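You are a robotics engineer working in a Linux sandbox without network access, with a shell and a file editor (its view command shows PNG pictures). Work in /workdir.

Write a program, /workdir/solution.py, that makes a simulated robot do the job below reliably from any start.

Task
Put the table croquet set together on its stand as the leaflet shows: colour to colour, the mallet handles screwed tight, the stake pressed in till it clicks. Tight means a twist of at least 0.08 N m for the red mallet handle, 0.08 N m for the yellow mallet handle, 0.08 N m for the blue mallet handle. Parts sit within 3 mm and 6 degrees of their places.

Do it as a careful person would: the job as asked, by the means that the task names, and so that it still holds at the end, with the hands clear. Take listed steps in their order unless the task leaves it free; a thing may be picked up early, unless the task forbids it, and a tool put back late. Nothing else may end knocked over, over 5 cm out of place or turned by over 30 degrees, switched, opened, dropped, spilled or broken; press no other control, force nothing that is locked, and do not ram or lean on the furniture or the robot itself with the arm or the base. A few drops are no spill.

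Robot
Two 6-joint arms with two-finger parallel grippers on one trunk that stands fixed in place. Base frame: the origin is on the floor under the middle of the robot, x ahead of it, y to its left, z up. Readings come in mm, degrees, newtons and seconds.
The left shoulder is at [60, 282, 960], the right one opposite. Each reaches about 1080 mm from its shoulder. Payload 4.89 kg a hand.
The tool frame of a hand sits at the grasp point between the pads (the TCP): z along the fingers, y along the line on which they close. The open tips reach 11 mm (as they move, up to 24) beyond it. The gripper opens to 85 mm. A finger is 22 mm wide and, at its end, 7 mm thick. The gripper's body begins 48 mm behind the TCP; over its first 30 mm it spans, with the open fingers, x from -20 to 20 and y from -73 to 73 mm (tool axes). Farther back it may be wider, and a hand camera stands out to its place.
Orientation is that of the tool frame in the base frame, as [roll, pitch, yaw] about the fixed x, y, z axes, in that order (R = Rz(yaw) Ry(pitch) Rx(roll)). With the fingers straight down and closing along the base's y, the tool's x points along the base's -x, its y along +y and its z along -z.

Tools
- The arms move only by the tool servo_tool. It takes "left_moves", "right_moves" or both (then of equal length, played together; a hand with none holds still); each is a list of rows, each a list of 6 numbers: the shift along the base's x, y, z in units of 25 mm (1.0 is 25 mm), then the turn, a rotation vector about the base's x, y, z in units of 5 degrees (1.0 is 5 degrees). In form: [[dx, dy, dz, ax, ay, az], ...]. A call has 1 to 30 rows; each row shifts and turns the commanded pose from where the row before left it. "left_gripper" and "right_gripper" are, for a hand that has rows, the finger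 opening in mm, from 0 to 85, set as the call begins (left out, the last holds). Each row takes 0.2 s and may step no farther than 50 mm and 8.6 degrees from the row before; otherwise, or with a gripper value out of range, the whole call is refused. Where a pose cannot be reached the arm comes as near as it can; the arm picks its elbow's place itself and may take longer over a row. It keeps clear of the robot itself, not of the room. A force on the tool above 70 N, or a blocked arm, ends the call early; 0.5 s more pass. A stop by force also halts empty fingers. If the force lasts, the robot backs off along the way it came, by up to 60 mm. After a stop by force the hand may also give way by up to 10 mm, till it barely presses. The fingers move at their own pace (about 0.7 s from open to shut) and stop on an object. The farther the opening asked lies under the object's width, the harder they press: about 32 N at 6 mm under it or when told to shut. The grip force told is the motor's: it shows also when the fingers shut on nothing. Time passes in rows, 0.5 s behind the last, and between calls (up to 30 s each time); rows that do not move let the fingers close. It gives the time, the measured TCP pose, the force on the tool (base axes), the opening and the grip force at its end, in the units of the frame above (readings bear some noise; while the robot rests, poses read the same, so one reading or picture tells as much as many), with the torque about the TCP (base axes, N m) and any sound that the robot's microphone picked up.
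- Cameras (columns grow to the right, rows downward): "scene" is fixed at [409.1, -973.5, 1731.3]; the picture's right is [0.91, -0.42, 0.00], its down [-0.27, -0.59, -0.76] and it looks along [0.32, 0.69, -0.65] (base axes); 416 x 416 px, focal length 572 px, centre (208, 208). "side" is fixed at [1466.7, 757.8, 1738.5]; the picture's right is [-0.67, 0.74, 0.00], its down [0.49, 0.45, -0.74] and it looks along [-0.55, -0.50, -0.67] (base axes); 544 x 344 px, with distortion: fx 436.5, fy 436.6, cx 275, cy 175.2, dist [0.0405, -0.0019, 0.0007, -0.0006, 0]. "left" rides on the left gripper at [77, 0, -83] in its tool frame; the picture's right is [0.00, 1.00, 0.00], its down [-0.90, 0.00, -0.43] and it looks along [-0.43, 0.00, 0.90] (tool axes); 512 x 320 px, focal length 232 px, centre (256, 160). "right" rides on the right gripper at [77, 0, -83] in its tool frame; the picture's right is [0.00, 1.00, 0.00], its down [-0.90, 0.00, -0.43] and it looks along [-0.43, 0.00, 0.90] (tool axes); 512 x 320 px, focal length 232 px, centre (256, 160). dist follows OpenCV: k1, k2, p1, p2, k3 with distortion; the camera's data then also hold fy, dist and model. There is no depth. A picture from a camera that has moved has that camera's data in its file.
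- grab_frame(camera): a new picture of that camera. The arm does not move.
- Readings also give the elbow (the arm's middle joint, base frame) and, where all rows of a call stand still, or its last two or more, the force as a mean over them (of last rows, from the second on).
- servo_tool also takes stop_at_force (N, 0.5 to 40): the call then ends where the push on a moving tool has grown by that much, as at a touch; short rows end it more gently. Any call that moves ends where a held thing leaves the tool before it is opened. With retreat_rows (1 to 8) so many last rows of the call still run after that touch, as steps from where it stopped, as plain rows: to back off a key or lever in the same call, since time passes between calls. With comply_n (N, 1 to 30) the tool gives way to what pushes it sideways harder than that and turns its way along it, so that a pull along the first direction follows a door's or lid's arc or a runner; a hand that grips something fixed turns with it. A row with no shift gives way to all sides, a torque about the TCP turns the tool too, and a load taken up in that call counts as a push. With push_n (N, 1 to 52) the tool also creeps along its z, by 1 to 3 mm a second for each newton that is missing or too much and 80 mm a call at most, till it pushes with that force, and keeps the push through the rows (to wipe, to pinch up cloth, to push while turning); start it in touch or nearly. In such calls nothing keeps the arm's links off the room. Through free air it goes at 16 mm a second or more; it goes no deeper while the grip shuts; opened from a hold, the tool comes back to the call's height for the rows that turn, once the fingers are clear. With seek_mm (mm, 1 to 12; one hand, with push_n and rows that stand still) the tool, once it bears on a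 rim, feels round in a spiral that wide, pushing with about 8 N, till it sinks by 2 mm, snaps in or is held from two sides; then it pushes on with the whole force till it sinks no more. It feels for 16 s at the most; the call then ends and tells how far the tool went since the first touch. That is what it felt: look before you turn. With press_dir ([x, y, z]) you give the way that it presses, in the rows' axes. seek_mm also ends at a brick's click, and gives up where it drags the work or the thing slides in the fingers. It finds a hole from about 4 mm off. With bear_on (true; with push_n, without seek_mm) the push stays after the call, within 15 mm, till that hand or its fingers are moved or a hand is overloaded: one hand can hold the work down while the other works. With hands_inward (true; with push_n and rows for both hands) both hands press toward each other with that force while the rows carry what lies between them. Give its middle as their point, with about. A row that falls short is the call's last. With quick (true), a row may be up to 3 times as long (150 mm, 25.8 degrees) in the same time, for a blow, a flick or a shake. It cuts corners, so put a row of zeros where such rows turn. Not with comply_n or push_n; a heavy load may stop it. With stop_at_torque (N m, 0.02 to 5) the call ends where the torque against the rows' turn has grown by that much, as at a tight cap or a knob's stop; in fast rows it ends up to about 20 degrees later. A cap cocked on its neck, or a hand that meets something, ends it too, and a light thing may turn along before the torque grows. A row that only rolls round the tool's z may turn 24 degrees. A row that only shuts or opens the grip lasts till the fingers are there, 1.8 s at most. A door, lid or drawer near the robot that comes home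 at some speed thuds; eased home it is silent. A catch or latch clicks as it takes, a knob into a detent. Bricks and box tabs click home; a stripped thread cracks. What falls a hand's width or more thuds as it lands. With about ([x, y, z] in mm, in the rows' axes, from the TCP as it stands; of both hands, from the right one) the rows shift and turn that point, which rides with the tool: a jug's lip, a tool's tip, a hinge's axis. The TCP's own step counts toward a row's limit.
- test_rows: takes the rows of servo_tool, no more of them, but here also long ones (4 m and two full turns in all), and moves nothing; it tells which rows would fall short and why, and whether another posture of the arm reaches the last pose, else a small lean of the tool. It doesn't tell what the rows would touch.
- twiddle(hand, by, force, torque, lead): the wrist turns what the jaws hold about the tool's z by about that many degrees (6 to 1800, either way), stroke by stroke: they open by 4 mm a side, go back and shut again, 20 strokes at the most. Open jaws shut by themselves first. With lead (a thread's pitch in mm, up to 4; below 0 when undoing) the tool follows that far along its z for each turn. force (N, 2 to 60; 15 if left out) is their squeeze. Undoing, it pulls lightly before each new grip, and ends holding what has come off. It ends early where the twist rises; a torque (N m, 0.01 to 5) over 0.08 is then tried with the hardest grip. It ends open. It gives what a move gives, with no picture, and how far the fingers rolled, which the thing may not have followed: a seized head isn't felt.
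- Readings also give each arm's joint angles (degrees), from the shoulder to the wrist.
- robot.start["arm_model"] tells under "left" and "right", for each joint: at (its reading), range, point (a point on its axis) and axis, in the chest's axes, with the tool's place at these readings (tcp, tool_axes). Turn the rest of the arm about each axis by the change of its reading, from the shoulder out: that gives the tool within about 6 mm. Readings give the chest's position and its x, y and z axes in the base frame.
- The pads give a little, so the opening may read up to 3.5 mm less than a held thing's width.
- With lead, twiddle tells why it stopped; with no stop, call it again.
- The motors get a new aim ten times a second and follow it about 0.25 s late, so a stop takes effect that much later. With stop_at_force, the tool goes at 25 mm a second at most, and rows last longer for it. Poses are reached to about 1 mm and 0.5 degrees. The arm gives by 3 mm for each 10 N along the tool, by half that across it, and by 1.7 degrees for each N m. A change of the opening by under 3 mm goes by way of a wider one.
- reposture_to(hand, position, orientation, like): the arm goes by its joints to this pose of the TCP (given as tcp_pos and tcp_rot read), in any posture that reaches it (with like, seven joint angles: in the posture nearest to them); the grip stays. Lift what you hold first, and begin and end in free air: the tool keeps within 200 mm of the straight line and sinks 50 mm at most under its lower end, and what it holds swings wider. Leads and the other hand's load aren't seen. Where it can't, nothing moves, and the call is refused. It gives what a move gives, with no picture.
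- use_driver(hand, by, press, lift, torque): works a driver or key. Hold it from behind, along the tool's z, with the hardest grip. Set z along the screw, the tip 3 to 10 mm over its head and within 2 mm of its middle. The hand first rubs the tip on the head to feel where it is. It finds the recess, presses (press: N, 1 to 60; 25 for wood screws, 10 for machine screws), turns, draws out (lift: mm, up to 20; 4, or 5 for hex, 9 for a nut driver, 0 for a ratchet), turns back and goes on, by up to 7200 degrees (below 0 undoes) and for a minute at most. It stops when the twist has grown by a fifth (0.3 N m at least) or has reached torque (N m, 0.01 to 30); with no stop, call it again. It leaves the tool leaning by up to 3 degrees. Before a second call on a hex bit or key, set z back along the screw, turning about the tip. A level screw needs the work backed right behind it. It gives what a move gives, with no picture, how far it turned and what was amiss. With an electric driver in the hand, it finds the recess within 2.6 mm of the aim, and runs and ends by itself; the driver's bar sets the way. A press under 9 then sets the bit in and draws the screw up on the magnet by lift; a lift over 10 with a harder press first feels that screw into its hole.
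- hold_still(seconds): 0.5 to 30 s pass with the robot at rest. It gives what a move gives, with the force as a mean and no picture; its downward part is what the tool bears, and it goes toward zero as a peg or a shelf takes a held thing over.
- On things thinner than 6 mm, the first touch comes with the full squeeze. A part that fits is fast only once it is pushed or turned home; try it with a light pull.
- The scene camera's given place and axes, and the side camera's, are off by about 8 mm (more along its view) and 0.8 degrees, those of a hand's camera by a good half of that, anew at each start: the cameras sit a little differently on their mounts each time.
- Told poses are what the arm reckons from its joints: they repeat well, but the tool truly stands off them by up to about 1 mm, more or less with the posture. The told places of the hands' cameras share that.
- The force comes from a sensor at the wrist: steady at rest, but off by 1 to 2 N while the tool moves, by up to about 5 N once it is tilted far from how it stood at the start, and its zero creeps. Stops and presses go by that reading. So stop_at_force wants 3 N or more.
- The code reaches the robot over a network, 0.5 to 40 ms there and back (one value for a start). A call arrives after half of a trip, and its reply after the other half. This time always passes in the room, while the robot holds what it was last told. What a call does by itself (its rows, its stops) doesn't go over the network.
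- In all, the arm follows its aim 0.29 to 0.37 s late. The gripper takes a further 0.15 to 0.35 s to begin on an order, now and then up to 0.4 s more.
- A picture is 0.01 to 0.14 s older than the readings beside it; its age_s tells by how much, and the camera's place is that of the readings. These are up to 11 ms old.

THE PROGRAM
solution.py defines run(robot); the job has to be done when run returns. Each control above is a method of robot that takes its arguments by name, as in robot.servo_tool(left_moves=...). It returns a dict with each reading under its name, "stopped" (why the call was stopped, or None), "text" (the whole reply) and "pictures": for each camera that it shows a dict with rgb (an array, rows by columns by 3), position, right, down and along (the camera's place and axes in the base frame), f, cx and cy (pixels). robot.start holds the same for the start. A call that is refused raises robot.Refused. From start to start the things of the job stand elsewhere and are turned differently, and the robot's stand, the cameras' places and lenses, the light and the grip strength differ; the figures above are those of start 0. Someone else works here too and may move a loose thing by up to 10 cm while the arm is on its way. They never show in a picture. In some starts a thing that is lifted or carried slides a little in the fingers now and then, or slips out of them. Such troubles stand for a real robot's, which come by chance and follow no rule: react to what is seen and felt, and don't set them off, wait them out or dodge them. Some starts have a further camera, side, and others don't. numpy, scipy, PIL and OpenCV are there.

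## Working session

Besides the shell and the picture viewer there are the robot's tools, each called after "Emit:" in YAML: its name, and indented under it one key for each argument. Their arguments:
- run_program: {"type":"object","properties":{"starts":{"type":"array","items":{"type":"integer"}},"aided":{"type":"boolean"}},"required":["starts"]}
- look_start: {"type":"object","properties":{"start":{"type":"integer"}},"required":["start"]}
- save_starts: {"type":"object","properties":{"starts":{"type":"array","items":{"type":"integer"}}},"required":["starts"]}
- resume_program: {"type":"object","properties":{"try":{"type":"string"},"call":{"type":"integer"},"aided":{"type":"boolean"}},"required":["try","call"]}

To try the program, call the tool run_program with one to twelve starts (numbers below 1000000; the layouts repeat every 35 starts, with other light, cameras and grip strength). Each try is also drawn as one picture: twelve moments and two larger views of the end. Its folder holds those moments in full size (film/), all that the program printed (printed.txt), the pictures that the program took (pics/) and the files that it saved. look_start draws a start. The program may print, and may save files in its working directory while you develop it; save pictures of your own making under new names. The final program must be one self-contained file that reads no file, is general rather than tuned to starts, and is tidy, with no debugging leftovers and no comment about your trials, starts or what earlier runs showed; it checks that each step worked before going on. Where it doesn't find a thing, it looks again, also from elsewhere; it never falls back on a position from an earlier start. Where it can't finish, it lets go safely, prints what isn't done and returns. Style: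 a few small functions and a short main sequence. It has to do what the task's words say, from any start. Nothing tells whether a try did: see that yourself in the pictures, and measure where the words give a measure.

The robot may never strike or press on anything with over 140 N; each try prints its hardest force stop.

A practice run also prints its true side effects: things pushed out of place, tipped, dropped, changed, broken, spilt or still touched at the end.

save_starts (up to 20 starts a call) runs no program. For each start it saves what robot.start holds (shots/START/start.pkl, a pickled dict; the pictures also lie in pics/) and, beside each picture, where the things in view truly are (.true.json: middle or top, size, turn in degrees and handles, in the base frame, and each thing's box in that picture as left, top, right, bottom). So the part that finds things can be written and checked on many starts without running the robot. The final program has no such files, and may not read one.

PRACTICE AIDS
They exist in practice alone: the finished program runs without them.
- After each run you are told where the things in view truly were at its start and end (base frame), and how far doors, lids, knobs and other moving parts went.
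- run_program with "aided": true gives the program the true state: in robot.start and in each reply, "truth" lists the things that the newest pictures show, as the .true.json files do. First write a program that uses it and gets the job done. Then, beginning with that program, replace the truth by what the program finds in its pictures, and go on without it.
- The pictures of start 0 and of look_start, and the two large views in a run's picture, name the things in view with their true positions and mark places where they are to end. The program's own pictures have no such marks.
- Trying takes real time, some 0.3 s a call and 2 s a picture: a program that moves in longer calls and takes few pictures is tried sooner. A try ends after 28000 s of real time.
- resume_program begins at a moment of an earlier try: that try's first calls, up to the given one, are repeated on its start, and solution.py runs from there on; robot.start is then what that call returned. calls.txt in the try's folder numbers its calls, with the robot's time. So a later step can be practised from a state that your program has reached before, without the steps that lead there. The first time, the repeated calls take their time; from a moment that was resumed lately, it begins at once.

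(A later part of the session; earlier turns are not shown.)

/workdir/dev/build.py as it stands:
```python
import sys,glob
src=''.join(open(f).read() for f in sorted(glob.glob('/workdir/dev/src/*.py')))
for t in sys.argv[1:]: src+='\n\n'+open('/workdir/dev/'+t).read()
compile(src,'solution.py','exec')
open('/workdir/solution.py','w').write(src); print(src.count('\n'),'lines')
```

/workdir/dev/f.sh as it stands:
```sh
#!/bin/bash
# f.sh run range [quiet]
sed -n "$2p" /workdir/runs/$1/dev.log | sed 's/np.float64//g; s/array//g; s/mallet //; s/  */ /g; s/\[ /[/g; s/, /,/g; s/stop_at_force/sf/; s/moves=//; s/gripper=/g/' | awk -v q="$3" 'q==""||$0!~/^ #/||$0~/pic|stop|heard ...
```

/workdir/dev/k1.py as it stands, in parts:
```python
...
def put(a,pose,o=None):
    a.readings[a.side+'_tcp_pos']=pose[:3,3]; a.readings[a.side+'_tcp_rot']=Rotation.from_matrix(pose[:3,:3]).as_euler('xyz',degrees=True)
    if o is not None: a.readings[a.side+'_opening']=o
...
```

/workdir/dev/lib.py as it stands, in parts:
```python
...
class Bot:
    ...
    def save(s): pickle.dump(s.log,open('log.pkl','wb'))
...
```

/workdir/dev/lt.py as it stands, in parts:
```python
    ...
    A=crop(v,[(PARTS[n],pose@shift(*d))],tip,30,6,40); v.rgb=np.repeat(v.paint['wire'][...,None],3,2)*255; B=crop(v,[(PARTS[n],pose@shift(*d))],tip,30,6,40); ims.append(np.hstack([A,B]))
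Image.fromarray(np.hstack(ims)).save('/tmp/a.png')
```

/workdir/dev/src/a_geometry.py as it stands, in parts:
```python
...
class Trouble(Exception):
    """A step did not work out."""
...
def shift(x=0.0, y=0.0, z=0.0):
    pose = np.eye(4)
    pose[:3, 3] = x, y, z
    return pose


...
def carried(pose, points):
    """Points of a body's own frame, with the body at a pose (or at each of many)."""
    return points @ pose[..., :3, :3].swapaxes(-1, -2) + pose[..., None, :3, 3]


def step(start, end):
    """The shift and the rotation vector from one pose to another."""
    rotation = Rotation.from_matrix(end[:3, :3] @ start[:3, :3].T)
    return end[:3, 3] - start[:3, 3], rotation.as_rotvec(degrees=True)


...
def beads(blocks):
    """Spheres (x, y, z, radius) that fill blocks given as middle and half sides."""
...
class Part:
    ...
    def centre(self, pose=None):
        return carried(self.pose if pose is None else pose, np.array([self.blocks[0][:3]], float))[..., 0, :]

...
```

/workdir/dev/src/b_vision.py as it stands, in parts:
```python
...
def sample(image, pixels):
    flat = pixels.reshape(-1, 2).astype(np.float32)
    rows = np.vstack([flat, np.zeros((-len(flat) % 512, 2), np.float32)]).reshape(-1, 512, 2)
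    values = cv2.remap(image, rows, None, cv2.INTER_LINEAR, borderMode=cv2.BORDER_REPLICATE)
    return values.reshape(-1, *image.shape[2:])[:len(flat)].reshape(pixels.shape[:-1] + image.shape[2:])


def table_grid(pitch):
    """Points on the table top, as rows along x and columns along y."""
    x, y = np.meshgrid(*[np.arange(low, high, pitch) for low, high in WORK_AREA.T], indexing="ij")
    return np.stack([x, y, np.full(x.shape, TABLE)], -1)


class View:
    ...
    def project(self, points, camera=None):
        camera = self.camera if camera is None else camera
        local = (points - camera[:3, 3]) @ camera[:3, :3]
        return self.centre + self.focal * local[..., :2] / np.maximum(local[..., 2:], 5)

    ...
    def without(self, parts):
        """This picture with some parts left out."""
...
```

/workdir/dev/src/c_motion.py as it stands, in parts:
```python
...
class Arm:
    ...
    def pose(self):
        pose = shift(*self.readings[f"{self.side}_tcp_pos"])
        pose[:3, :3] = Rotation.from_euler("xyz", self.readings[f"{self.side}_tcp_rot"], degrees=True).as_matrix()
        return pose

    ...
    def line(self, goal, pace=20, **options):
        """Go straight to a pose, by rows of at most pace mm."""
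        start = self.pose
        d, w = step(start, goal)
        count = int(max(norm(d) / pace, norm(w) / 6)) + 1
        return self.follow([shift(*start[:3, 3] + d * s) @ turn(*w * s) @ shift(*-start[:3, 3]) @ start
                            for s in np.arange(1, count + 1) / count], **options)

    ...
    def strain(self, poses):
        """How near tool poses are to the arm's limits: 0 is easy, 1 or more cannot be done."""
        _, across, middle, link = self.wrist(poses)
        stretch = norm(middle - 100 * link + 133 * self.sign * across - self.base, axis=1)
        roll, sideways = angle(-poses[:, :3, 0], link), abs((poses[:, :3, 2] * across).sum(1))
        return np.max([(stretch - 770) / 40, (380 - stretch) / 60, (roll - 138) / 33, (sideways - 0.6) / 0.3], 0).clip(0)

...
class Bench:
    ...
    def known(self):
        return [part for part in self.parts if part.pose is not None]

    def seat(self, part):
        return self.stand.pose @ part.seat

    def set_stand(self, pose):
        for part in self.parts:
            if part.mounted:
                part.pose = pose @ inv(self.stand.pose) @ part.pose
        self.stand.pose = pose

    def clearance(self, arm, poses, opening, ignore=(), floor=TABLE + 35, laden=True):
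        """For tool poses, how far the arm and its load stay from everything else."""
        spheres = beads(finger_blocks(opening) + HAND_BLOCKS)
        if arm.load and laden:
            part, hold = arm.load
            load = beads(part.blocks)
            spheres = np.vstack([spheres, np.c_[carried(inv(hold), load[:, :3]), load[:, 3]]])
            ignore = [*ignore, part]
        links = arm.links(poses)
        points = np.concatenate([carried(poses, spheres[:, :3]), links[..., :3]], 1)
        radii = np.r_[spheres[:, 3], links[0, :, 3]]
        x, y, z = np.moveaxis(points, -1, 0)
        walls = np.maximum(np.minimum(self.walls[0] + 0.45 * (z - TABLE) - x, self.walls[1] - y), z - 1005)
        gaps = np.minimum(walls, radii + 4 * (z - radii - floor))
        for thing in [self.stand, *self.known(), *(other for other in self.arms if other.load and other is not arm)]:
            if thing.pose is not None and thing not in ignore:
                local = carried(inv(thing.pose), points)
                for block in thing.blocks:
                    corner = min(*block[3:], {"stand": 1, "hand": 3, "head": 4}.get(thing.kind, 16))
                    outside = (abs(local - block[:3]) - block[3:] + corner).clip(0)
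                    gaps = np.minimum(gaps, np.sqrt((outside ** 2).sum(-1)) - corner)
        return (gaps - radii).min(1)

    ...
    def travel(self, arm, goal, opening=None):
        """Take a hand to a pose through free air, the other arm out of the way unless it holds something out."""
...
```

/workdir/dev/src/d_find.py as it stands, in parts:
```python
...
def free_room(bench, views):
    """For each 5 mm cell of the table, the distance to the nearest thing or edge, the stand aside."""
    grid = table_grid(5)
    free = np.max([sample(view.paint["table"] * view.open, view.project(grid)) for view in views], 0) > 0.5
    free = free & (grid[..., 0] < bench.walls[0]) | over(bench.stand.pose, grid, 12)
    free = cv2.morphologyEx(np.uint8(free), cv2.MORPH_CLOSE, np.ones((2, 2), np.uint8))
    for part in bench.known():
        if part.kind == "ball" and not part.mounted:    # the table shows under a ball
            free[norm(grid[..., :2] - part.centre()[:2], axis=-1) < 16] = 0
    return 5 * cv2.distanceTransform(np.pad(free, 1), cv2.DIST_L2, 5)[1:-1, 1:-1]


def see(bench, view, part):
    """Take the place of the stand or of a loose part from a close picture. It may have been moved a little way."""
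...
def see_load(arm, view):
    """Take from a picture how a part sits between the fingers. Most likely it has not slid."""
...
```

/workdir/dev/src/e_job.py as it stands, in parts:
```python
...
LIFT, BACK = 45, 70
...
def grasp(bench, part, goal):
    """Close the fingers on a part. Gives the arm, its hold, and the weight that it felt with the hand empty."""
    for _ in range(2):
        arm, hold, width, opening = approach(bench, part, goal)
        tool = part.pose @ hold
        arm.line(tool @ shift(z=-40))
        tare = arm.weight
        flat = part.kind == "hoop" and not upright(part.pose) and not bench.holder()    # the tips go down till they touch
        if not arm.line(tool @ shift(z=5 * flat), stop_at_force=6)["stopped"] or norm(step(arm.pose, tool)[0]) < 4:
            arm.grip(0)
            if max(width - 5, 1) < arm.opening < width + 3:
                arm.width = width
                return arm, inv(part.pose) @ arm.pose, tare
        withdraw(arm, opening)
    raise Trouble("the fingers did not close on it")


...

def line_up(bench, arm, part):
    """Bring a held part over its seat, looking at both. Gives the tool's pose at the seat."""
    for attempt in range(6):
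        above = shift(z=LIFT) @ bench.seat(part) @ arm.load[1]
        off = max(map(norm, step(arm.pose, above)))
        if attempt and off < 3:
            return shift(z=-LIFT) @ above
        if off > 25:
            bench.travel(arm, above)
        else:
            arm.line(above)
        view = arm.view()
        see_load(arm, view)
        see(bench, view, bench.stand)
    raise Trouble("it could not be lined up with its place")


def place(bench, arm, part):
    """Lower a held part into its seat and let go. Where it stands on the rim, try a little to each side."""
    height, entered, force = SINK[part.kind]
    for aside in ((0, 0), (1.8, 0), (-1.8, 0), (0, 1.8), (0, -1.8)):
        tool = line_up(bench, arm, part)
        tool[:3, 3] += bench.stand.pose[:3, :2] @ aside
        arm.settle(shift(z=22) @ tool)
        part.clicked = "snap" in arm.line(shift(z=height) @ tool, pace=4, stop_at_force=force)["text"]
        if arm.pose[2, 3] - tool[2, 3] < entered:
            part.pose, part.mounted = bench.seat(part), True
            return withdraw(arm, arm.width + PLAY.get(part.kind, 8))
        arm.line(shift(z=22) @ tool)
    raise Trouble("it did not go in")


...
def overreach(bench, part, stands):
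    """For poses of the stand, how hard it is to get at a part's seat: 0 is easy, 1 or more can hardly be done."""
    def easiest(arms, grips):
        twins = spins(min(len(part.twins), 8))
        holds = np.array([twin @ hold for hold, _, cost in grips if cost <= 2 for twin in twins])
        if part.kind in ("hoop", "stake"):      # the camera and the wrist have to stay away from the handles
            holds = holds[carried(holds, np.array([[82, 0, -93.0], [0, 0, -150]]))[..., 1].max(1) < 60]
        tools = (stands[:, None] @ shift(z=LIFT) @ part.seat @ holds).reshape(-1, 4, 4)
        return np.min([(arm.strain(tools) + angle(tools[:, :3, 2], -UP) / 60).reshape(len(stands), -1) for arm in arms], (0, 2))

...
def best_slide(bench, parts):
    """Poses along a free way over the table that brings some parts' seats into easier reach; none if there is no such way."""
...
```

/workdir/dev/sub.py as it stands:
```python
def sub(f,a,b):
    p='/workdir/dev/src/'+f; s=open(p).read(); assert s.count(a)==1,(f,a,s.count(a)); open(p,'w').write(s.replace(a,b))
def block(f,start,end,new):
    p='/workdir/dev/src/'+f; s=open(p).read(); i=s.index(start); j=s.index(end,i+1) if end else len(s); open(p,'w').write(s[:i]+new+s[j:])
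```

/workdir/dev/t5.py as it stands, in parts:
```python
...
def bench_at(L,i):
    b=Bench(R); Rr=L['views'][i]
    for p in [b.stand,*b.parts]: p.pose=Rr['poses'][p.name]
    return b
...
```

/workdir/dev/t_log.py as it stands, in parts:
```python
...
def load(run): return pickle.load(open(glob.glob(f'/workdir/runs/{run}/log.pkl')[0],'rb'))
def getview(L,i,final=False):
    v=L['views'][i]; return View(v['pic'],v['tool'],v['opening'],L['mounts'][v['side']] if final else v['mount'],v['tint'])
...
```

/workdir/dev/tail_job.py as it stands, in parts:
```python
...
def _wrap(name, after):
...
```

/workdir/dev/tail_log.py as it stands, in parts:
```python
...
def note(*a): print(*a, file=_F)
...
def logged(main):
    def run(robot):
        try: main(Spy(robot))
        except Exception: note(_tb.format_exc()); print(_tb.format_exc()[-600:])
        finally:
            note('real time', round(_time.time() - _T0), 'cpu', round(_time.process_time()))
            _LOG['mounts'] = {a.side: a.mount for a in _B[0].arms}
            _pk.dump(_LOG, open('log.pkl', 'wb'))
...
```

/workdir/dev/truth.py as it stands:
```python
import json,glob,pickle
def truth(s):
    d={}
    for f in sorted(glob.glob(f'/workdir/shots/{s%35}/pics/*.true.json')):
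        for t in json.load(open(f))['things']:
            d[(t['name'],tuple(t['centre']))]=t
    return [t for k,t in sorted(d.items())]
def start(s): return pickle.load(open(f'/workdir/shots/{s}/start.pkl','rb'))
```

```bash
cd /workdir/dev; ./f.sh 026_start154 1,2000 q | grep -v "^search\| pic " | sed -n '/install hoop 1/,$p'; grep -h leg_tip /workdir/runs/026_start118/dev.log
```

```text
===== install hoop 1 real 962
plan hoop 1 right hold [0. -0. 76.5] z [-0.0,0.0,-1.0] w 3 o 21 
see hoop 1 [0.6] at [804. -133. 782.] err [-1. -1.3 0. ] tilt 0.1/2 dyaw -0.1 
grasp hoop 1 tare -0.3 o 3.2 
leg_tip ((1.25),(-0.375),0) 
see_load [] at [789. -5. 840.] err [-0.7 0.5 -0.2] tilt 0.6/1 dyaw -0.5 hold [-0.9 0. 76.5] 
see stand [0.82] at [725. 94. 758.] err [0.8 -0.8 0.1] dyaw -0.3 
see stand [0.83] at [725. 95. 758.] err [0.6 -0.5 0.1] dyaw -0.2 
in_seat hoop 1 [0.72] [-0. 0. -0.] lean 2.2 at [788. -6. 795.] err [0.9 0.6 0.6] tilt 2.4/2 dyaw -0.3 
===== install hoop 2 real 1002
plan hoop 2 right hold [-0. 0. 76.5] z [0.0,0.0,-1.0] w 3 o 21 
see hoop 2 [0.63] at [729. -129. 782.] err [-1.3 -1. 0. ] tilt 0.1/2 dyaw -0.1 
grasp hoop 2 tare -0.3 o 3.2 
leg_tip ((1.0),(-1.125),0) 
see_load [] at [786. 52. 839.] err [0.3 0.2 0.4] tilt 0.3/1 dyaw -0.2 hold [-0.9 0.5 76.7] 
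see stand [0.85] at [725. 94. 758.] err [1. -1.4 0.1] dyaw -0.3 
see stand [0.85] at [725. 94. 758.] err [0.9 -1.4 0.1] dyaw -0.4 
in_seat hoop 2 [0.75] [-0.1 0.1 -0. ] lean 0.5 at [785. 50. 794.] err [0.2 -0.6 0.4] tilt 0.7/1 dyaw -0.4 
===== install hoop 3 real 1030
plan hoop 3 right hold [2.6 -0. 76.2] z [-0.26,0.0,-0.97] w 3 o 21 
see hoop 3 [0.49,0.55,0.57,0.11,0.26,0.38,0.39] at [797. -241. 782.] err [-1.1 0.6 0. ] tilt 0.1/2 dyaw 0.4 
grasp hoop 3 tare -1.1 o 3.2 
leg_tip ((-0.5),(0.125),0) 
see_load [] at [780. 144. 839.] err [-0.5 0.4 0.2] tilt 0.4/2 dyaw -0.1 hold [-2.7 0.4 76.3] 
see stand [0.83] at [725. 94. 758.] err [1.1 -1.2 0.1] dyaw -0.2 
see stand [0.85] at [724. 95. 758.] err [0.4 0.4 0.1] dyaw -0.3 
in_seat hoop 3 [0.88] [-0.1 -0.2 0. ] lean -1.5 at [780. 146. 794.] err [0.1 0.1 0.2] tilt 1.3/1 dyaw -0.3 
===== install hoop 4 real 1066
plan hoop 4 left hold [-2.6 0. 76.2] z [0.26,0.0,-0.97] w 3 o 21 
see hoop 4 [0.75] at [721. -240. 782.] err [-1.7 -1.6 0. ] tilt 0.0/2 dyaw -1.0 
grasp hoop 4 tare -0.2 o 3.2 
leg_tip ((5.25),(-0.75),0) 
see_load [] at [775. 210. 839.] err [0.3 3.3 9.9] tilt 0.4/2 dyaw -0.2 hold [-2.5 0.9 76.4] 
see stand [0.79] at [724. 94. 758.] err [0.2 -1.2 0.1] dyaw -0.3 
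leg_tip ((-0.25),(0.25),0) 
see_load [] at [775. 202. 839.] err [-0.1 4. 9.9] tilt 0.4/2 dyaw -0.1 hold [-2.3 0.6 76.4] 
see stand [0.79] at [724. 94. 758.] err [0.1 -0.7 0.1] dyaw -0.4 
 #279 t791 L8 sf=8 -> [774.8,199.4,846.6] [180,15,94] F [0.8,-1.1,-0.3] o 3.5 stopped in row 7 (left hand): the force on the tool changed by as much as was asked; the com
see stand [0.86] at [724. 94. 758.] err [0.3 -0.6 0.1] dyaw -0.3 
in_seat hoop 4 [0.12] [-0. -0. 0.] lean -0.8 at [776. 203. 794.] err [-28.2 6. 36.9] tilt 0.7/118 dyaw -0.3 
FAILED it does not sit in its place
===== recover hoop 4 real 1112
===== survey real 1112
in_seat red ball [0.81] [-0.3 0.2 -0.2] lean 0.0 at [736. 8. 778.] err [-0.2 0.6 -0.2] 
in_seat yellow ball [0.82] [-0.1 0.2 -0.1] lean -0.0 at [730. 96. 778.] err [0.1 0.6 -0.1] 
in_seat blue ball [0.95] [-0. 0.2 -0.2] lean 0.0 at [725. 184. 778.] err [0.6 0.5 -0.2] 
in_seat hoop 1 [0.69] [-0.3 0.1 0.1] lean 2.4 at [787. -6. 794.] err [0.4 0.8 0. ] tilt 2.4/2 dyaw -0.3 
in_seat hoop 2 [0.68] [-0.3 0.1 0.1] lean -0.0 at [785. 52. 794.] err [0.1 0.6 0.1] tilt 0.3/0 dyaw -0.3 
in_seat hoop 3 [0.73] [-0.2 -0.1 0.1] lean -1.0 at [780. 146. 794.] err [-0. -0.3 0.1] tilt 1.0/1 dyaw -0.4 
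in_seat red ball [0.85] [-0.3 0.1 -0.3] lean 0.0 at [736. 7. 778.] err [0.1 0.3 -0.3] 
in_seat yellow ball [0.73] [-0.1 0.2 -0.2] lean 0.0 at [730. 95. 778.] err [0.3 0.4 -0.2] 
in_seat blue ball [0.83] [0. 0.1 -0.2] lean 0.0 at [725. 183. 778.] err [0.6 0.3 -0.2] 
in_seat hoop 1 [0.47] [-0.2 0.2 0. ] lean 2.4 at [788. -6. 794.] err [0.6 0.7 -0. ] tilt 2.4/2 dyaw -0.2 
in_seat hoop 2 [0.65] [-0.4 0.1 0. ] lean 0.0 at [785. 51. 794.] err [0.3 0.5 0. ] tilt 0.2/0 dyaw -0.3 
in_seat hoop 3 [0.66] [-0.2 0.1 0.1] lean -1.2 at [780. 146. 794.] err [-0.1 -0.4 0. ] tilt 1.2/1 dyaw -0.2 
===== install hoop 4 real 1188
plan hoop 4 left hold [-21. 21.7 16.2] z [-0.0,-0.97,0.26] w 3 o 21 
see hoop 4 [0.93] at [802. 197. 759.] err [-1.7 0. 2. ] tilt 115.6/118 dyaw -1.0 
 #313 t856 L5 sf=6 -> [796.7,175.4,784.7] [179,-11,-177] F [-1.7,-0.5,0.1] o 20.9 stopped in row 5 (left hand): the force on the tool changed by as much as was asked; the
grasp hoop 4 tare 0.4 o 3.2 
plan hoop 4 right hold [-8.5 0. 81.2] z [0.5,0.0,-0.87] w 3 o 21 
hold_out left [764.6 9. 922.9] z [-0.23,-0.62,-0.75] 
plan hoop 4 right hold [-8.5 0. 81.2] z [0.5,0.0,-0.87] w 3 o 21 
study hoop 4 at [776. -20. 911.] err [0. 3.8 -0.1] tilt 64.0/65 dyaw 0.9 
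grasp hoop 4 tare 2.0 o 3.2 
leg_tip ((4.25),(0.25),0) 
see_load [] at [775. 208. 839.] err [-0.2 2.8 -2.9] tilt 0.2/0 dyaw -0.5 hold [-13.1 -0.3 81.8] 
see stand [0.81] at [725. 94. 758.] err [0.9 -0.8 0. ] dyaw -0.1 
leg_tip ((-0.0),(0.5),0) 
see_load [] at [775. 203. 839.] err [-0.2 2.5 -3. ] tilt 0.2/0 dyaw 0.0 hold [-13.1 -0.8 81.8] 
see stand [0.81] at [725. 94. 758.] err [0.5 -0.6 0. ] dyaw -0.2 
 #332 t897 R7 sf=8 -> [777.4,190.4,854.2] [-180,30,-86] F [-0.3,1.5,1.2] o 3.2 stopped in row 6 (right hand): the force on the tool changed by as much as was asked; the c
leg_tip ((-0.0),(0.375),0) 
see_load [] at [775. 203. 839.] err [-1.1 3.3 -2.9] tilt 0.0/1 dyaw -0.1 hold [-13.1 -1.2 81.8] 
see stand [0.75] at [725. 94. 758.] err [0.6 -0.6 0. ] dyaw -0.3 
see stand [0.85] at [724. 95. 758.] err [-0. 0.2 0. ] dyaw -0.3 
in_seat hoop 4 [0.81] [-0. 0.2 0. ] lean -5.1 at [778. 204. 794.] err [0.9 -0.2 -0.1] tilt 5.1/6 dyaw -0.3 
see stand [0.83] at [724. 95. 758.] err [0.1 -0.2 0. ] dyaw -0.2 
in_seat hoop 4 [0.82] [0.1 0.1 -0. ] lean 1.5 at [774. 203. 794.] err [0.1 -0.5 -0. ] tilt 1.5/1 dyaw -0.3 
===== install stake real 1329
plan stake right hold [-3.1 0. 97.6] z [0.26,0.0,-0.97] w 14 o 32 
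see stake [0.7] at [907. -285. 803.] err [-0.2 -0.8 0. ] tilt 0.1/0 
grasp stake tare -0.0 o 13.9 
see_load [0.54] at [781. 98. 861.] err [0.4 -0.7 -0.3] tilt 0.4/0 hold [-2.1 1.5 97.9] 
see stand [0.77] at [725. 94. 758.] err [0.6 -0.6 0. ] dyaw -0.2 
 #360 t955 R9 sf=20 -> [780.9,96.1,859.5] [-180,16,-116] F [-5.4,-1.6,8.2] o 13.9 heard: snap
see stand [0.71] at [725. 94. 758.] err [0.6 -0.8 0. ] dyaw -0.2 
in_seat stake [0.67] [0. 0.1 0. ] lean 0.0 at [782. 98. 816.] err [0.4 -0.9 0. ] tilt 0.0/0 
see stand [0.76] at [724. 96. 758.] err [0.3 0.8 0. ] dyaw -0.2 
in_seat red ball [0.81] [-0.1 -0. -0. ] lean -0.0 at [736. 8. 778.] err [0.1 0.3 -0. ] 
in_seat yellow ball [0.83] [0. 0. -0.1] lean 0.0 at [730. 96. 778.] err [0.3 0.2 -0.1] 
in_seat blue ball [0.93] [-0. -0. -0.1] lean 0.0 at [725. 184. 778.] err [0.5 0. -0.1] 
in_seat red handle [0.79] [-0.3 0. -9. ] lean 0.1 at [680. 4. 875.] err [0.1 0. -0. ] tilt 0.2/0 
in_seat yellow handle [0.77] [-0.3 -0. -8.8] lean 0.2 at [674. 92. 875.] err [0.2 -0.1 0.2] tilt 0.2/0 
in_seat blue handle [0.68] [-0. 0.2 -8.7] lean 0.1 at [668. 180. 875.] err [0.2 0. 0.2] tilt 0.2/0 
in_seat hoop 1 [0.71] [-0.3 0.1 -0. ] lean 3.3 at [787. -6. 794.] err [0.1 0.3 -0.1] tilt 3.3/4 dyaw -0.2 
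in_seat hoop 2 [0.66] [-0.3 -0. -0. ] lean -0.1 at [785. 52. 794.] err [0.4 0.3 -0. ] tilt 0.2/0 dyaw -0.2 
in_seat hoop 3 [0.75] [0. -0. 0.] lean -1.7 at [780. 147. 794.] err [0.1 0.6 -0. ] tilt 1.7/2 dyaw -0.2 
in_seat hoop 4 [0.71] [0.1 0. 0. ] lean -4.1 at [778. 205. 794.] err [0.7 0.7 -0.1] tilt 4.1/5 dyaw -0.2 
in_seat stake [0.64] [-0.1 -0. -0. ] lean -0.0 at [782. 99. 816.] err [0.2 0.4 -0. ] tilt 0.1/0 
===== install hoop 4 real 1396
see stand [0.83] at [724. 95. 758.] err [0.1 -0.1 0. ] dyaw -0.2 
in_seat hoop 4 [0.84] [-0. 0.1 0. ] lean -4.4 at [778. 204. 794.] err [0.6 -0.3 -0.1] tilt 4.5/5 dyaw -0.2 
see stand [0.85] at [724. 95. 758.] err [0.2 0.2 0. ] dyaw -0.2 
in_seat hoop 4 [0.93] [0. 0.1 0. ] lean -0.5 at [775. 204. 794.] err [0.4 -0.2 0. ] tilt 0.5/1 dyaw -0.2 
see stand [0.75] at [725. 96. 758.] err [0.6 0.9 0. ] dyaw -0.1 
in_seat red ball [0.82] [-0.1 0. -0.1] lean -0.0 at [736. 8. 778.] err [0.5 0.5 -0.1] 
in_seat yellow ball [0.83] [0. 0.1 -0.1] lean 0.0 at [730. 96. 778.] err [0.5 0.4 -0.1] 
in_seat blue ball [0.94] [-0.1 -0. -0.1] lean 0.0 at [725. 184. 778.] err [0.6 0.1 -0.1] 
in_seat red handle [0.8] [-0.3 0.2 -9. ] lean 0.1 at [680. 4. 875.] err [0.3 0. -0. ] tilt 0.3/0 
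in_seat yellow handle [0.78] [-0.3 0. -8.8] lean 0.2 at [674. 92. 875.] err [0.3 -0. 0.2] tilt 0.3/0 
in_seat blue handle [0.68] [-0. 0.2 -8.9] lean 0.1 at [668. 180. 875.] err [0.3 0.1 0.1] tilt 0.2/0 
in_seat hoop 1 [0.66] [-0.4 0. -0. ] lean 3.7 at [787. -6. 794.] err [0.3 0.5 -0.1] tilt 3.7/4 dyaw -0.1 
in_seat hoop 2 [0.65] [-0.3 0. -0.1] lean 0.1 at [786. 53. 794.] err [0.6 0.5 -0.1] tilt 0.2/0 dyaw -0.1 
in_seat hoop 3 [0.73] [-0. 0. -0.] lean -1.8 at [780. 147. 794.] err [0.3 0.8 -0. ] tilt 1.8/2 dyaw -0.1 
in_seat hoop 4 [0.82] [0. 0. 0.] lean -0.5 at [776. 205. 794.] err [0.6 0.7 0. ] tilt 0.5/1 dyaw -0.2 
in_seat stake [0.63] [-0.2 -0. -0.1] lean -0.0 at [783. 100. 816.] err [0.5 0.5 -0.1] tilt 0.1/0 
===== install hoop 1 real 1429
see stand [0.76] at [724. 96. 758.] err [0. 0.7 0. ] dyaw -0.2 
in_seat hoop 1 [0.77] [-0. -0.2 0. ] lean 3.6 at [787. -5. 794.] err [-0. 0.7 -0.1] tilt 3.6/4 dyaw -0.3 
see stand [0.81] at [724. 96. 758.] err [0.4 0.5 0. ] dyaw -0.3 
in_seat hoop 1 [0.89] [0. -0.2 0. ] lean -1.4 at [790. -5. 794.] err [0.1 0.6 -0. ] tilt 1.4/1 dyaw -0.3 
real time 1453 cpu 51

leg_tip (np.float64(0.5), np.float64(-1.625), 0) 
leg_tip (np.float64(-0.75), np.float64(-1.0), 0) 
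leg_tip (np.float64(-0.75), np.float64(0.5), 0) 
leg_tip (np.float64(-0.0), np.float64(-2.0), 0) 
```

```bash
cd /workdir/dev; grep -n "walls" src_bak2/*.py; cat > q.py <<'E'
from k1 import *
L=load('026_start116'); i=len(L['views'])-1
b=bench_at(L,i)
for a in b.arms: put(a,a.home)
for p in b.parts[:7]: p.mounted=True
p=b.parts[6]
print([ (q.name,overreach(b,q,b.stand.pose[None]).round(2).tolist()) for q in b.parts[6:]])
for arm in b.arms:
    hold=p.touches[0][0]; tools=b.seat(p)@p.twins@hold
    for z in (0,45,70): print(arm.side,z,arm.strain(shift(z=z)@tools).min().round(2))
    print(b.clearance(arm,tools,34,[p]))
E
python3 q.py; ./f.sh 026_start116 1,2000 q | grep "slide"
```

```text
src_bak2/c_motion.py:145:        self.walls = np.array([950.0, 625.0])   # where the leaflet and the furniture to the left may begin
src_bak2/c_motion.py:179:        walls = np.maximum(np.minimum(self.walls[0] + 0.45 * (z - TABLE) - x, self.walls[1] - y), z - 1005)
src_bak2/c_motion.py:180:        gaps = np.minimum(walls, radii + 4 * (z - radii - floor))
src_bak2/d_find.py:83:            bench.walls = np.maximum(bench.walls, part.centre()[:2] + (40, 70))
src_bak2/d_find.py:96:    free = free & (grid[..., 0] < bench.walls[0]) | over(bench.stand.pose, grid, 12)
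[('red mallet handle', [0.84]), ('yellow mallet handle', [0.0]), ('blue mallet handle', [0.0]), ('hoop 1', [0.56]), ('hoop 2', [0.39]), ('hoop 3', [0.0]), ('hoop 4', [0.0]), ('stake', [0.25])]
left 0 2.94
left 45 3.29
left 70 3.51
[82.1 78.5 76.5 76.  76.3 76.1 76.7 78.9 82.6 87.4 92.1 86.7 82.1 78.5 76.5 76.  76.3 76.1 76.7 78.9 82.6 87.4 92.1 86.7]
right 0 0.44
right 45 0.84
right 70 1.09
[82.1 78.5 76.5 76.  76.3 76.1 76.7 78.9 82.6 87.4 92.1 86.7 82.1 78.5 76.5 76.  76.3 76.1 76.7 78.9 82.6 87.4 92.1 86.7]
best_slide (([-45.,15.,0.]),([0.,0.,-9.])) 
best_slide (([0.,15.,0.]),([0.,0.,18.])) 
best_slide (([15.,-30.,0.]),([0.,0.,-36.])) 
```

View /workdir/runs/026_start116/film.png

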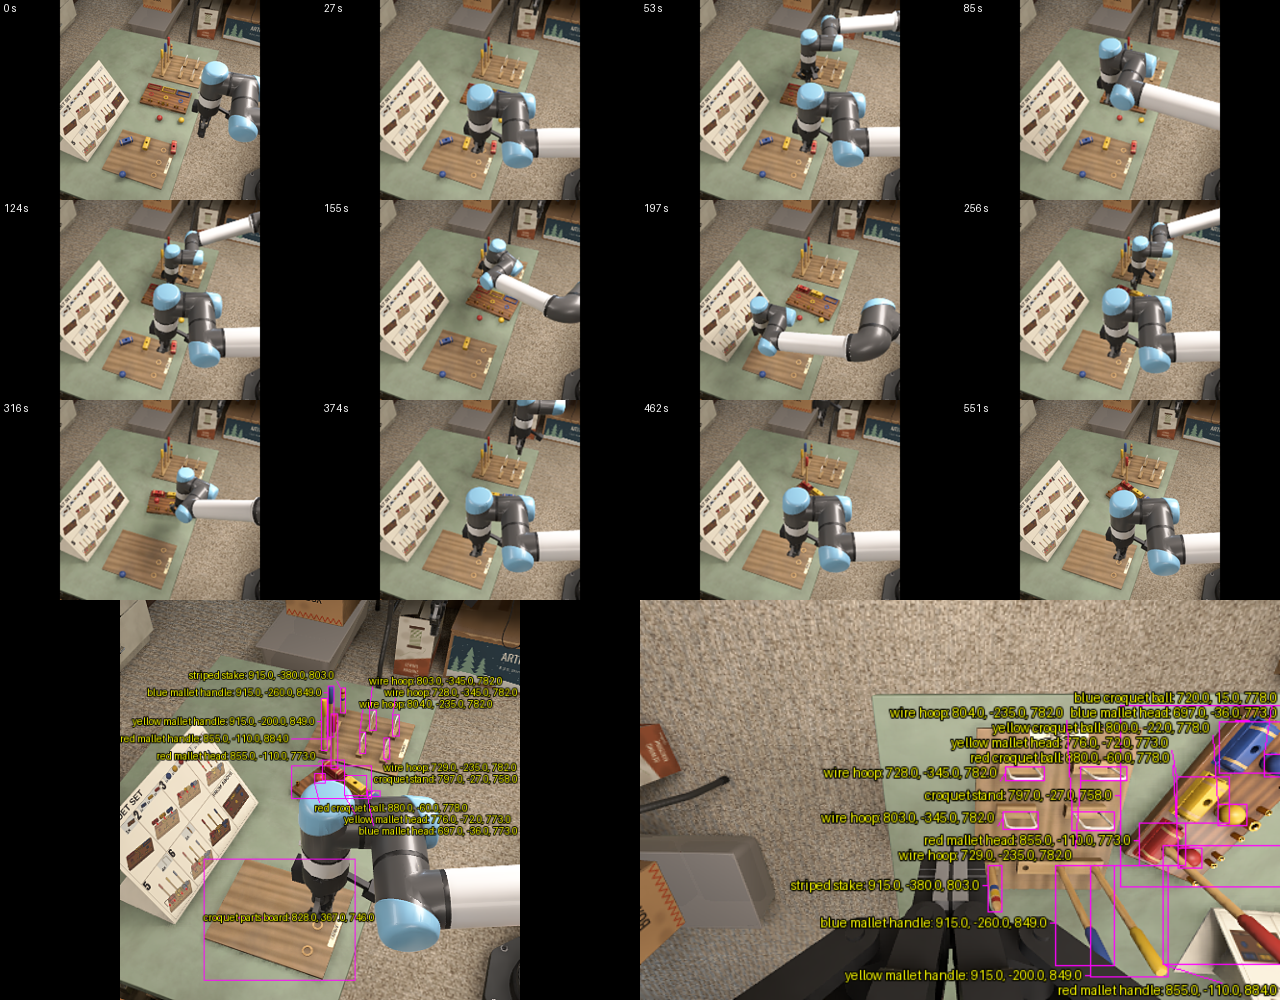

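```bash
cd /workdir/dev; ./f.sh 026_start116 1,2000 q | grep -B14 "best_slide" | grep "pic\|slide" | tr '\n' ' '; cat > q.py <<'E'
from k1 import *
from PIL import Image
L=load(sys.argv[1]); i0=int(sys.argv[2])
b=bench_at(L,i0+6)
for a in b.arms: put(a,a.home)
for p in b.parts: p.mounted=p.pose is not None and norm(p.pose[:3,3]-b.seat(p)[:3,3])<12
V=[getview(L,i) for i in range(i0,i0+6)]
b.room=free_room(b,V); g=table_grid(2)
ims=[]
for v in V: ims.append((sample(v.rgb,v.project(g))*(0.3+0.7*sample(v.open,v.project(g)))[...,None])[::-1,::-1])
R=cv2.resize(b.room,ims[0].shape[1::-1])[::-1,::-1]
A=np.vstack([np.hstack([ims[0],ims[3]]),np.hstack([ims[1],ims[4]]),np.hstack([np.repeat((R>7)[...,None]*100+(R>0)[...,None]*100,3,2),ims[2]])])
Image.fromarray(A.clip(0,255).astype(np.uint8)).save('/tmp/a.png')
E

```

```text
best_slide (([-45.,15.,0.]),([0.,0.,-9.]))   #107 pic 32 right best_slide (([0.,15.,0.]),([0.,0.,18.]))   #178 pic 49 right best_slide (([15.,-30.,0.]),([0.,0.,-36.]))  
```

```bash
cd /workdir/dev; python3 q.py 026_start116 44
```

```text
(no output)
```

View /tmp/a.png

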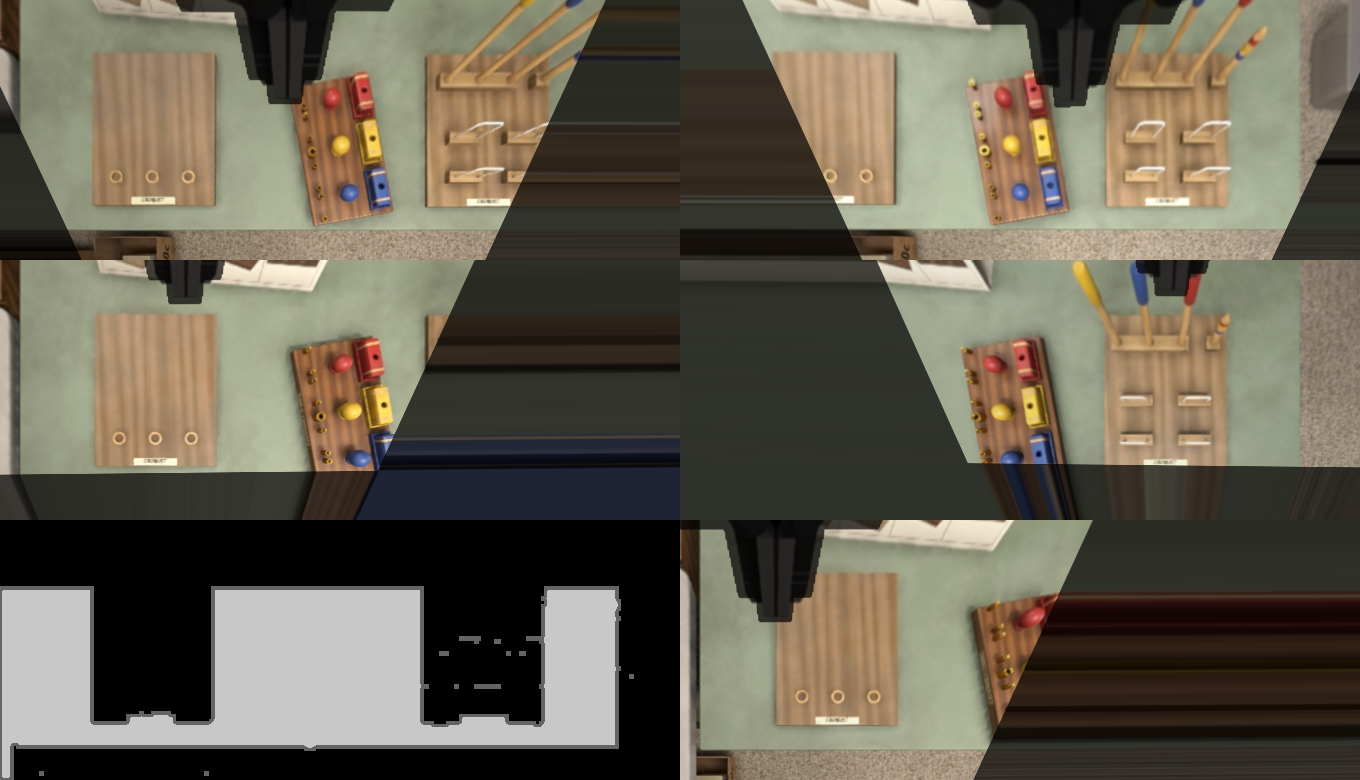

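```bash
cd /workdir/dev; python3 - <<'E'
from sub import *
sub('c_motion.py','''    def clearance(self, arm''','''    def set_loose(self, part, pose):
        """Note where a part lies. There is room for the fingers round it."""
        part.pose = pose
        self.walls = np.maximum(self.walls, part.centre()[:2] + (40, 70))

    def clearance(self, arm''')
sub('d_find.py','''        part.pose = pose
        bench.walls = np.maximum(bench.walls, part.centre()[:2] + (40, 70))
''','''        bench.set_loose(part, pose)
''')
sub('d_find.py','''            part.pose = pose
            views = [view.without([part]) for view in views]
            if bench.rack is None and part.kind == "handle":
                bench.rack = part.centre()
''','''            part.pose = pose
            views = [view.without([part]) for view in views]
            if part.kind in ("head", "ball", "handle"):     # hoops and the stake are too easily mistaken from afar
                bench.set_loose(part, pose)
            if bench.rack is None and part.kind == "handle":
                bench.rack = part.centre()
''')
block('d_find.py','''    for part in bench.known():
        if part.kind == "ball" and not''','''    return 5 * cv2.distanceTransform''','''    edge = int(np.median(free.argmax(0)))
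    free[max(edge - 5, 0):edge + 2] = 1     # a corner of the stand may stand out a little over the near edge
    for part in bench.known():
        if not part.mounted:
            spheres = beads(part.blocks)
            middles = carried(part.pose, spheres[:, :3])
            free[(norm(grid[..., None, :2] - middles[:, :2], axis=-1) < spheres[:, 3] + 2).any(-1)] = 0
''')
sub('e_job.py','''        tools = (stands[:, None] @ shift(z=LIFT) @ part.seat @ holds).reshape(-1, 4, 4)''','''        tools = (stands[:, None] @ part.seat @ holds @ shift(z=-BACK)).reshape(-1, 4, 4)''')
block('e_job.py','def line_up(','def place(','''def sound(bench, arm):
    """Feel how far a hoop has slid down in the fingers, by setting its legs on the stand beside their holes."""
    part, hold = arm.load
    tool = bench.seat(part) @ shift(y=-10) @ hold
    arm.line(shift(z=LIFT) @ tool)
    arm.line(shift(z=-10) @ tool, pace=3, stop_at_force=4)
    arm.load = part, shift(z=arm.pose[2, 3] - tool[2, 3]) @ hold
    arm.line(shift(z=LIFT) @ arm.pose)


def line_up(bench, arm, part):
    """Bring a held part over its seat, looking at both. Gives the tool's pose at the seat."""
    sounded = False
    for attempt in range(7):
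        hold = arm.load[1]
        above = shift(z=LIFT) @ bench.seat(part) @ hold
        off = max(map(norm, step(arm.pose, above)))
        if attempt and off < 3:
            return shift(z=-LIFT) @ above
        if off > 25:
            bench.travel(arm, above)
        else:
            arm.line(above)
        view = arm.view()
        see_load(arm, view)
        see(bench, view, bench.stand)
        if part.kind == "hoop" and abs(arm.load[1][0, 3] - hold[0, 3]) > 2.2 and not sounded:   # a picture does not tell down from along
            sound(bench, arm)
            sounded = True
    raise Trouble("it could not be lined up with its place")


''')
E
cat >> tail_job.py <<'E'
_wrap('sound', lambda r, s, b, a: f'hold {a.load[1][:3, 3]}')
E
cat > q2.py <<'E'
from k1 import *
L=load(sys.argv[1]); i0=int(sys.argv[2])
b=bench_at(L,i0+6)
for a in b.arms: put(a,a.home)
for p in b.parts: p.mounted=p.pose is not None and norm(p.pose[:3,3]-b.seat(p)[:3,3])<12
V=[getview(L,i) for i in range(i0,i0+6)]
b.room=free_room(b,V)
for _ in range(3):
    parts=[p for p in b.parts if not p.mounted]; print([(overreach(b,q,b.stand.pose[None]).round(2).item()) for q in parts]); t=time.time()
    W=best_slide(b,parts)
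    if not len(W): break
    print(step(b.stand.pose,W[-1]),time.time()-t); b.set_stand(W[-1])
E
python3 q2.py 026_start116 44
```

```text
[2.29, 0.32, 0.0, 0.5, 0.25, 0.0, 0.0, 0.16]
(array([-15., -30.,   0.]), array([  0.,   0., -36.])) 1.124244213104248
[0.42, 0.0, 0.0, 0.4, 0.25, 0.0, 0.0, 0.12]
```

```bash
cd /workdir/dev; python3 - <<'E'
from sub import *
sub('e_job.py','''    for _ in range(2):
        if any(part.done''','''    for _ in range(3):
        if any(part.done''')
s=open('tail_log.py').read()
s=s.replace("except Exception: note(_tb.format_exc()); print(_tb.format_exc()[-600:])","except _Abort: pass\n        except Exception: note(_tb.format_exc()); print(_tb.format_exc()[-600:])")
open('tail_log.py','w').write(s)
E
python3 build.py tail_log.py tail_job.py
```

```text
1479 lines
```

Emit:
run_program:
  starts: [114,116,41,6]
  aided: true

```text
start 114: the program ran to its end; ended at 850 s after 314 calls; force stops 0; side effects: none; picture: runs/027_start114/film.png
truly, at the start (base frame, mm): croquet stand middle [861.0, 108.0, 758.0], turned 90.0 degrees; red mallet head middle [680.0, 294.0, 753.0], turned -23.0 degrees; red croquet ball middle [647.0, 617.0, 756.0], turned 115.0 degrees; yellow mallet head middle [613.0, 502.0, 758.0], turned -100.0 degrees; yellow croquet ball middle [725.0, 138.0, 756.0], turned 130.0 degrees; blue mallet head middle [650.0, 215.0, 753.0], turned -135.0 degrees; blue croquet ball middle [750.0, 522.0, 764.0], turned -42.0 degrees; wire hoop middle [677.0, -127.0, 782.0], turned -92.0 degrees; wire hoop middle [752.0, -130.0, 782.0], turned -92.0 degrees; wire hoop middle [673.0, -237.0, 782.0], turned -92.0 degrees; wire hoop middle [748.0, -240.0, 782.0], turned -92.0 degrees;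 red mallet handle middle [860.0, -219.0, 849.0], turned -92.0 degrees; yellow mallet handle middle [865.0, -99.0, 849.0], turned -92.0 degrees; blue mallet handle middle [862.0, -159.0, 849.0], turned -92.0 degrees; striped stake middle [858.0, -279.0, 803.0], turned -92.0 degrees; croquet parts board middle [775.0, 470.0, 746.0], turned -90.0 degrees
truly, at the end (base frame, mm): croquet stand middle [680.0, 91.0, 758.0], turned 90.0 degrees; red mallet head middle [630.0, 2.0, 773.0], turned -88.0 degrees; red croquet ball middle [686.0, 3.0, 778.0], turned 59.0 degrees; yellow mallet head middle [630.0, 90.0, 773.0], turned 92.0 degrees; yellow croquet ball middle [686.0, 91.0, 778.0], turned 157.0 degrees; blue mallet head middle [630.0, 178.0, 773.0], turned 92.0 degrees; blue croquet ball middle [686.0, 179.0, 778.0], turned -75.0 degrees; wire hoop middle [737.0, 44.0, 794.0], turned -90.0 degrees; wire hoop middle [737.0, -14.0, 794.0], turned -90.0 degrees; wire hoop middle [737.0, 196.0, 794.0], turned -90.0 degrees; wire hoop middle [739.0, 138.0, 794.0], turned -90.0 degrees; red mallet handle middle [630.0, 2.0, 875.0], turned -56.0 degrees; yellow mallet handle middle [630.0, 90.0, 875.0], turned -73.0 degrees; blue mallet handle middle [630.0, 178.0, 875.0], turned -62.0 degrees; striped stake middle [738.0, 91.0, 816.0], turned -62.0 degrees; croquet parts board middle [775.0, 470.0, 746.0], turned -90.0 degrees
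The set is together.

start 116: the program ran to its end; ended at 1006 s after 357 calls; force stops 0; side effects: none; picture: runs/027_start116/film.png
truly, at the start (base frame, mm): croquet stand middle [830.0, -30.0, 758.0], turned -179.0 degrees; red mallet head middle [689.0, 271.0, 761.0], turned -78.0 degrees; red croquet ball middle [817.0, 119.0, 756.0], turned 17.0 degrees; yellow mallet head middle [824.0, 295.0, 761.0], turned 95.0 degrees; yellow croquet ball middle [702.0, 95.0, 756.0], turned 8.0 degrees; blue mallet head middle [926.0, 315.0, 761.0], turned -138.0 degrees; blue croquet ball middle [868.0, 486.0, 764.0], turned 14.0 degrees; wire hoop middle [729.0, -235.0, 782.0], turned -90.0 degrees; wire hoop middle [804.0, -235.0, 782.0], turned -90.0 degrees; wire hoop middle [728.0, -345.0, 782.0], turned -90.0 degrees; wire hoop middle [803.0, -345.0, 782.0], turned -90.0 degrees; red mallet handle middle [915.0, -320.0, 849.0], turned -90.0 degrees; yellow mallet handle middle [915.0, -200.0, 849.0], turned -90.0 degrees; blue mallet handle middle [915.0, -260.0, 849.0], turned -90.0 degrees; striped stake middle [915.0, -380.0, 803.0], turned -90.0 degrees; croquet parts board middle [828.0, 367.0, 746.0], turned -90.0 degrees
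truly, at the end (base frame, mm): croquet stand middle [769.0, -30.0, 758.0], turned 155.0 degrees; red mallet head middle [827.0, -113.0, 773.0], turned 156.0 degrees; red croquet ball middle [851.0, -63.0, 778.0], turned -36.0 degrees; yellow mallet head middle [748.0, -76.0, 773.0], turned 156.0 degrees; yellow croquet ball middle [772.0, -25.0, 778.0], turned 13.0 degrees; blue mallet head middle [668.0, -38.0, 773.0], turned 156.0 degrees; blue croquet ball middle [692.0, 13.0, 778.0], turned -72.0 degrees; wire hoop middle [699.0, 66.0, 794.0], turned 155.0 degrees; wire hoop middle [888.0, -24.0, 794.0], turned 155.0 degrees; wire hoop middle [836.0, 1.0, 794.0], turned -25.0 degrees; wire hoop middle [751.0, 41.0, 794.0], turned -25.0 degrees; red mallet handle middle [827.0, -113.0, 875.0], turned -60.0 degrees; yellow mallet handle middle [748.0, -76.0, 875.0], turned -63.0 degrees; blue mallet handle middle [668.0, -38.0, 875.0], turned -64.0 degrees; striped stake middle [794.0, 22.0, 816.0], turned -70.0 degrees; croquet parts board middle [828.0, 367.0, 746.0], turned -90.0 degrees
truly, parts that move: kettle switch turns from 0 (shut) to 14 (open) degrees: 0 at the start, 0 to 0 on the way, 0 at the end
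hoop 4: the hoop is not where it was
The set is together.

start 41: the program ran to its end; ended at 759 s after 265 calls; force stops 0; side effects: none; picture: runs/027_start41/film.png
truly, at the start (base frame, mm): croquet stand middle [697.0, -27.0, 758.0], turned -71.0 degrees; red mallet head middle [888.0, 134.0, 753.0], turned -46.0 degrees; red croquet ball middle [684.0, 170.0, 756.0], turned -159.0 degrees; yellow mallet head middle [864.0, 310.0, 761.0], turned 86.0 degrees; yellow croquet ball middle [703.0, 304.0, 764.0], turned -5.0 degrees; blue mallet head middle [681.0, 464.0, 758.0], turned -101.0 degrees; blue croquet ball middle [914.0, 349.0, 764.0], turned -109.0 degrees; wire hoop middle [679.0, -285.0, 782.0], turned -90.0 degrees; wire hoop middle [754.0, -285.0, 782.0], turned -90.0 degrees; wire hoop middle [679.0, -395.0, 782.0], turned -90.0 degrees; wire hoop middle [754.0, -395.0, 782.0], turned -90.0 degrees; red mallet handle middle [865.0, -370.0, 849.0], turned -90.0 degrees; yellow mallet handle middle [865.0, -250.0, 849.0], turned -90.0 degrees; blue mallet handle middle [865.0, -310.0, 849.0], turned -90.0 degrees; striped stake middle [865.0, -430.0, 803.0], turned -90.0 degrees; croquet parts board middle [775.0, 320.0, 746.0], turned -90.0 degrees
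truly, at the end (base frame, mm): croquet stand middle [697.0, -27.0, 758.0], turned -71.0 degrees; red mallet head middle [716.0, 72.0, 773.0], turned -70.0 degrees; red croquet ball middle [663.0, 54.0, 778.0], turned -170.0 degrees; yellow mallet head middle [744.0, -10.0, 773.0], turned -70.0 degrees; yellow croquet ball middle [691.0, -29.0, 778.0], turned -16.0 degrees; blue mallet head middle [772.0, -95.0, 773.0], turned 110.0 degrees; blue croquet ball middle [719.0, -112.0, 778.0], turned -148.0 degrees; wire hoop middle [607.0, 53.0, 794.0], turned -71.0 degrees; wire hoop middle [628.0, -1.0, 794.0], turned -71.0 degrees; wire hoop middle [657.0, -90.0, 794.0], turned -71.0 degrees; wire hoop middle [676.0, -144.0, 794.0], turned -71.0 degrees; red mallet handle middle [716.0, 72.0, 875.0], turned -75.0 degrees; yellow mallet handle middle [744.0, -10.0, 875.0], turned -64.0 degrees; blue mallet handle middle [772.0, -95.0, 875.0], turned -69.0 degrees; striped stake middle [642.0, -46.0, 816.0], turned -57.0 degrees; croquet parts board middle [774.0, -340.0, 751.0], turned -90.0 degrees
truly, parts that move: toaster cancel button slides from 0 (shut) to 2 (open) mm: -0 at the start, -0 to -0 on the way, -0 at the end
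The set is together.

start 6: the program ran to its end; ended at 817 s after 311 calls; force stops 0; side effects: none; picture: runs/027_start6/film.png
truly, at the start (base frame, mm): croquet stand middle [697.0, -27.0, 758.0], turned -71.0 degrees; red mallet head middle [888.0, 133.0, 753.0], turned -46.0 degrees; red croquet ball middle [684.0, 169.0, 756.0], turned -159.0 degrees; yellow mallet head middle [864.0, 310.0, 761.0], turned 86.0 degrees; yellow croquet ball middle [703.0, 304.0, 764.0], turned -5.0 degrees; blue mallet head middle [681.0, 464.0, 758.0], turned -101.0 degrees; blue croquet ball middle [914.0, 349.0, 764.0], turned -109.0 degrees; wire hoop middle [679.0, -285.0, 782.0], turned -90.0 degrees; wire hoop middle [754.0, -285.0, 782.0], turned -90.0 degrees; wire hoop middle [678.0, -395.0, 782.0], turned -90.0 degrees; wire hoop middle [753.0, -395.0, 782.0], turned -90.0 degrees; red mallet handle middle [865.0, -370.0, 849.0], turned -90.0 degrees; yellow mallet handle middle [865.0, -250.0, 849.0], turned -90.0 degrees; blue mallet handle middle [865.0, -310.0, 849.0], turned -90.0 degrees; striped stake middle [865.0, -430.0, 803.0], turned -90.0 degrees; croquet parts board middle [775.0, -340.0, 751.0], turned -90.0 degrees
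truly, at the end (base frame, mm): croquet stand middle [697.0, -27.0, 758.0], turned -71.0 degrees; red mallet head middle [716.0, 72.0, 773.0], turned -70.0 degrees; red croquet ball middle [663.0, 54.0, 778.0], turned -171.0 degrees; yellow mallet head middle [744.0, -12.0, 773.0], turned -70.0 degrees; yellow croquet ball middle [691.0, -29.0, 778.0], turned -16.0 degrees; blue mallet head middle [772.0, -95.0, 773.0], turned 110.0 degrees; blue croquet ball middle [719.0, -112.0, 778.0], turned -150.0 degrees; wire hoop middle [610.0, 54.0, 794.0], turned -71.0 degrees; wire hoop middle [627.0, -2.0, 794.0], turned -71.0 degrees; wire hoop middle [658.0, -90.0, 794.0], turned -71.0 degrees; wire hoop middle [674.0, -146.0, 794.0], turned -71.0 degrees; red mallet handle middle [716.0, 72.0, 875.0], turned -62.0 degrees; yellow mallet handle middle [744.0, -12.0, 875.0], turned -61.0 degrees; blue mallet handle middle [772.0, -95.0, 875.0], turned -60.0 degrees; striped stake middle [642.0, -46.0, 816.0], turned -56.0 degrees; croquet parts board middle [775.0, -340.0, 751.0], turned -90.0 degrees
truly, parts that move: toaster cancel button slides from 0 (shut) to 2 (open) mm: -0 at the start, -0 to -0 on the way, -0 at the end; toaster lever slides from 0 (shut) to 76 (open) mm: -0 at the start, -0 to -0 on the way, -0 at the end
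The set is together.
```

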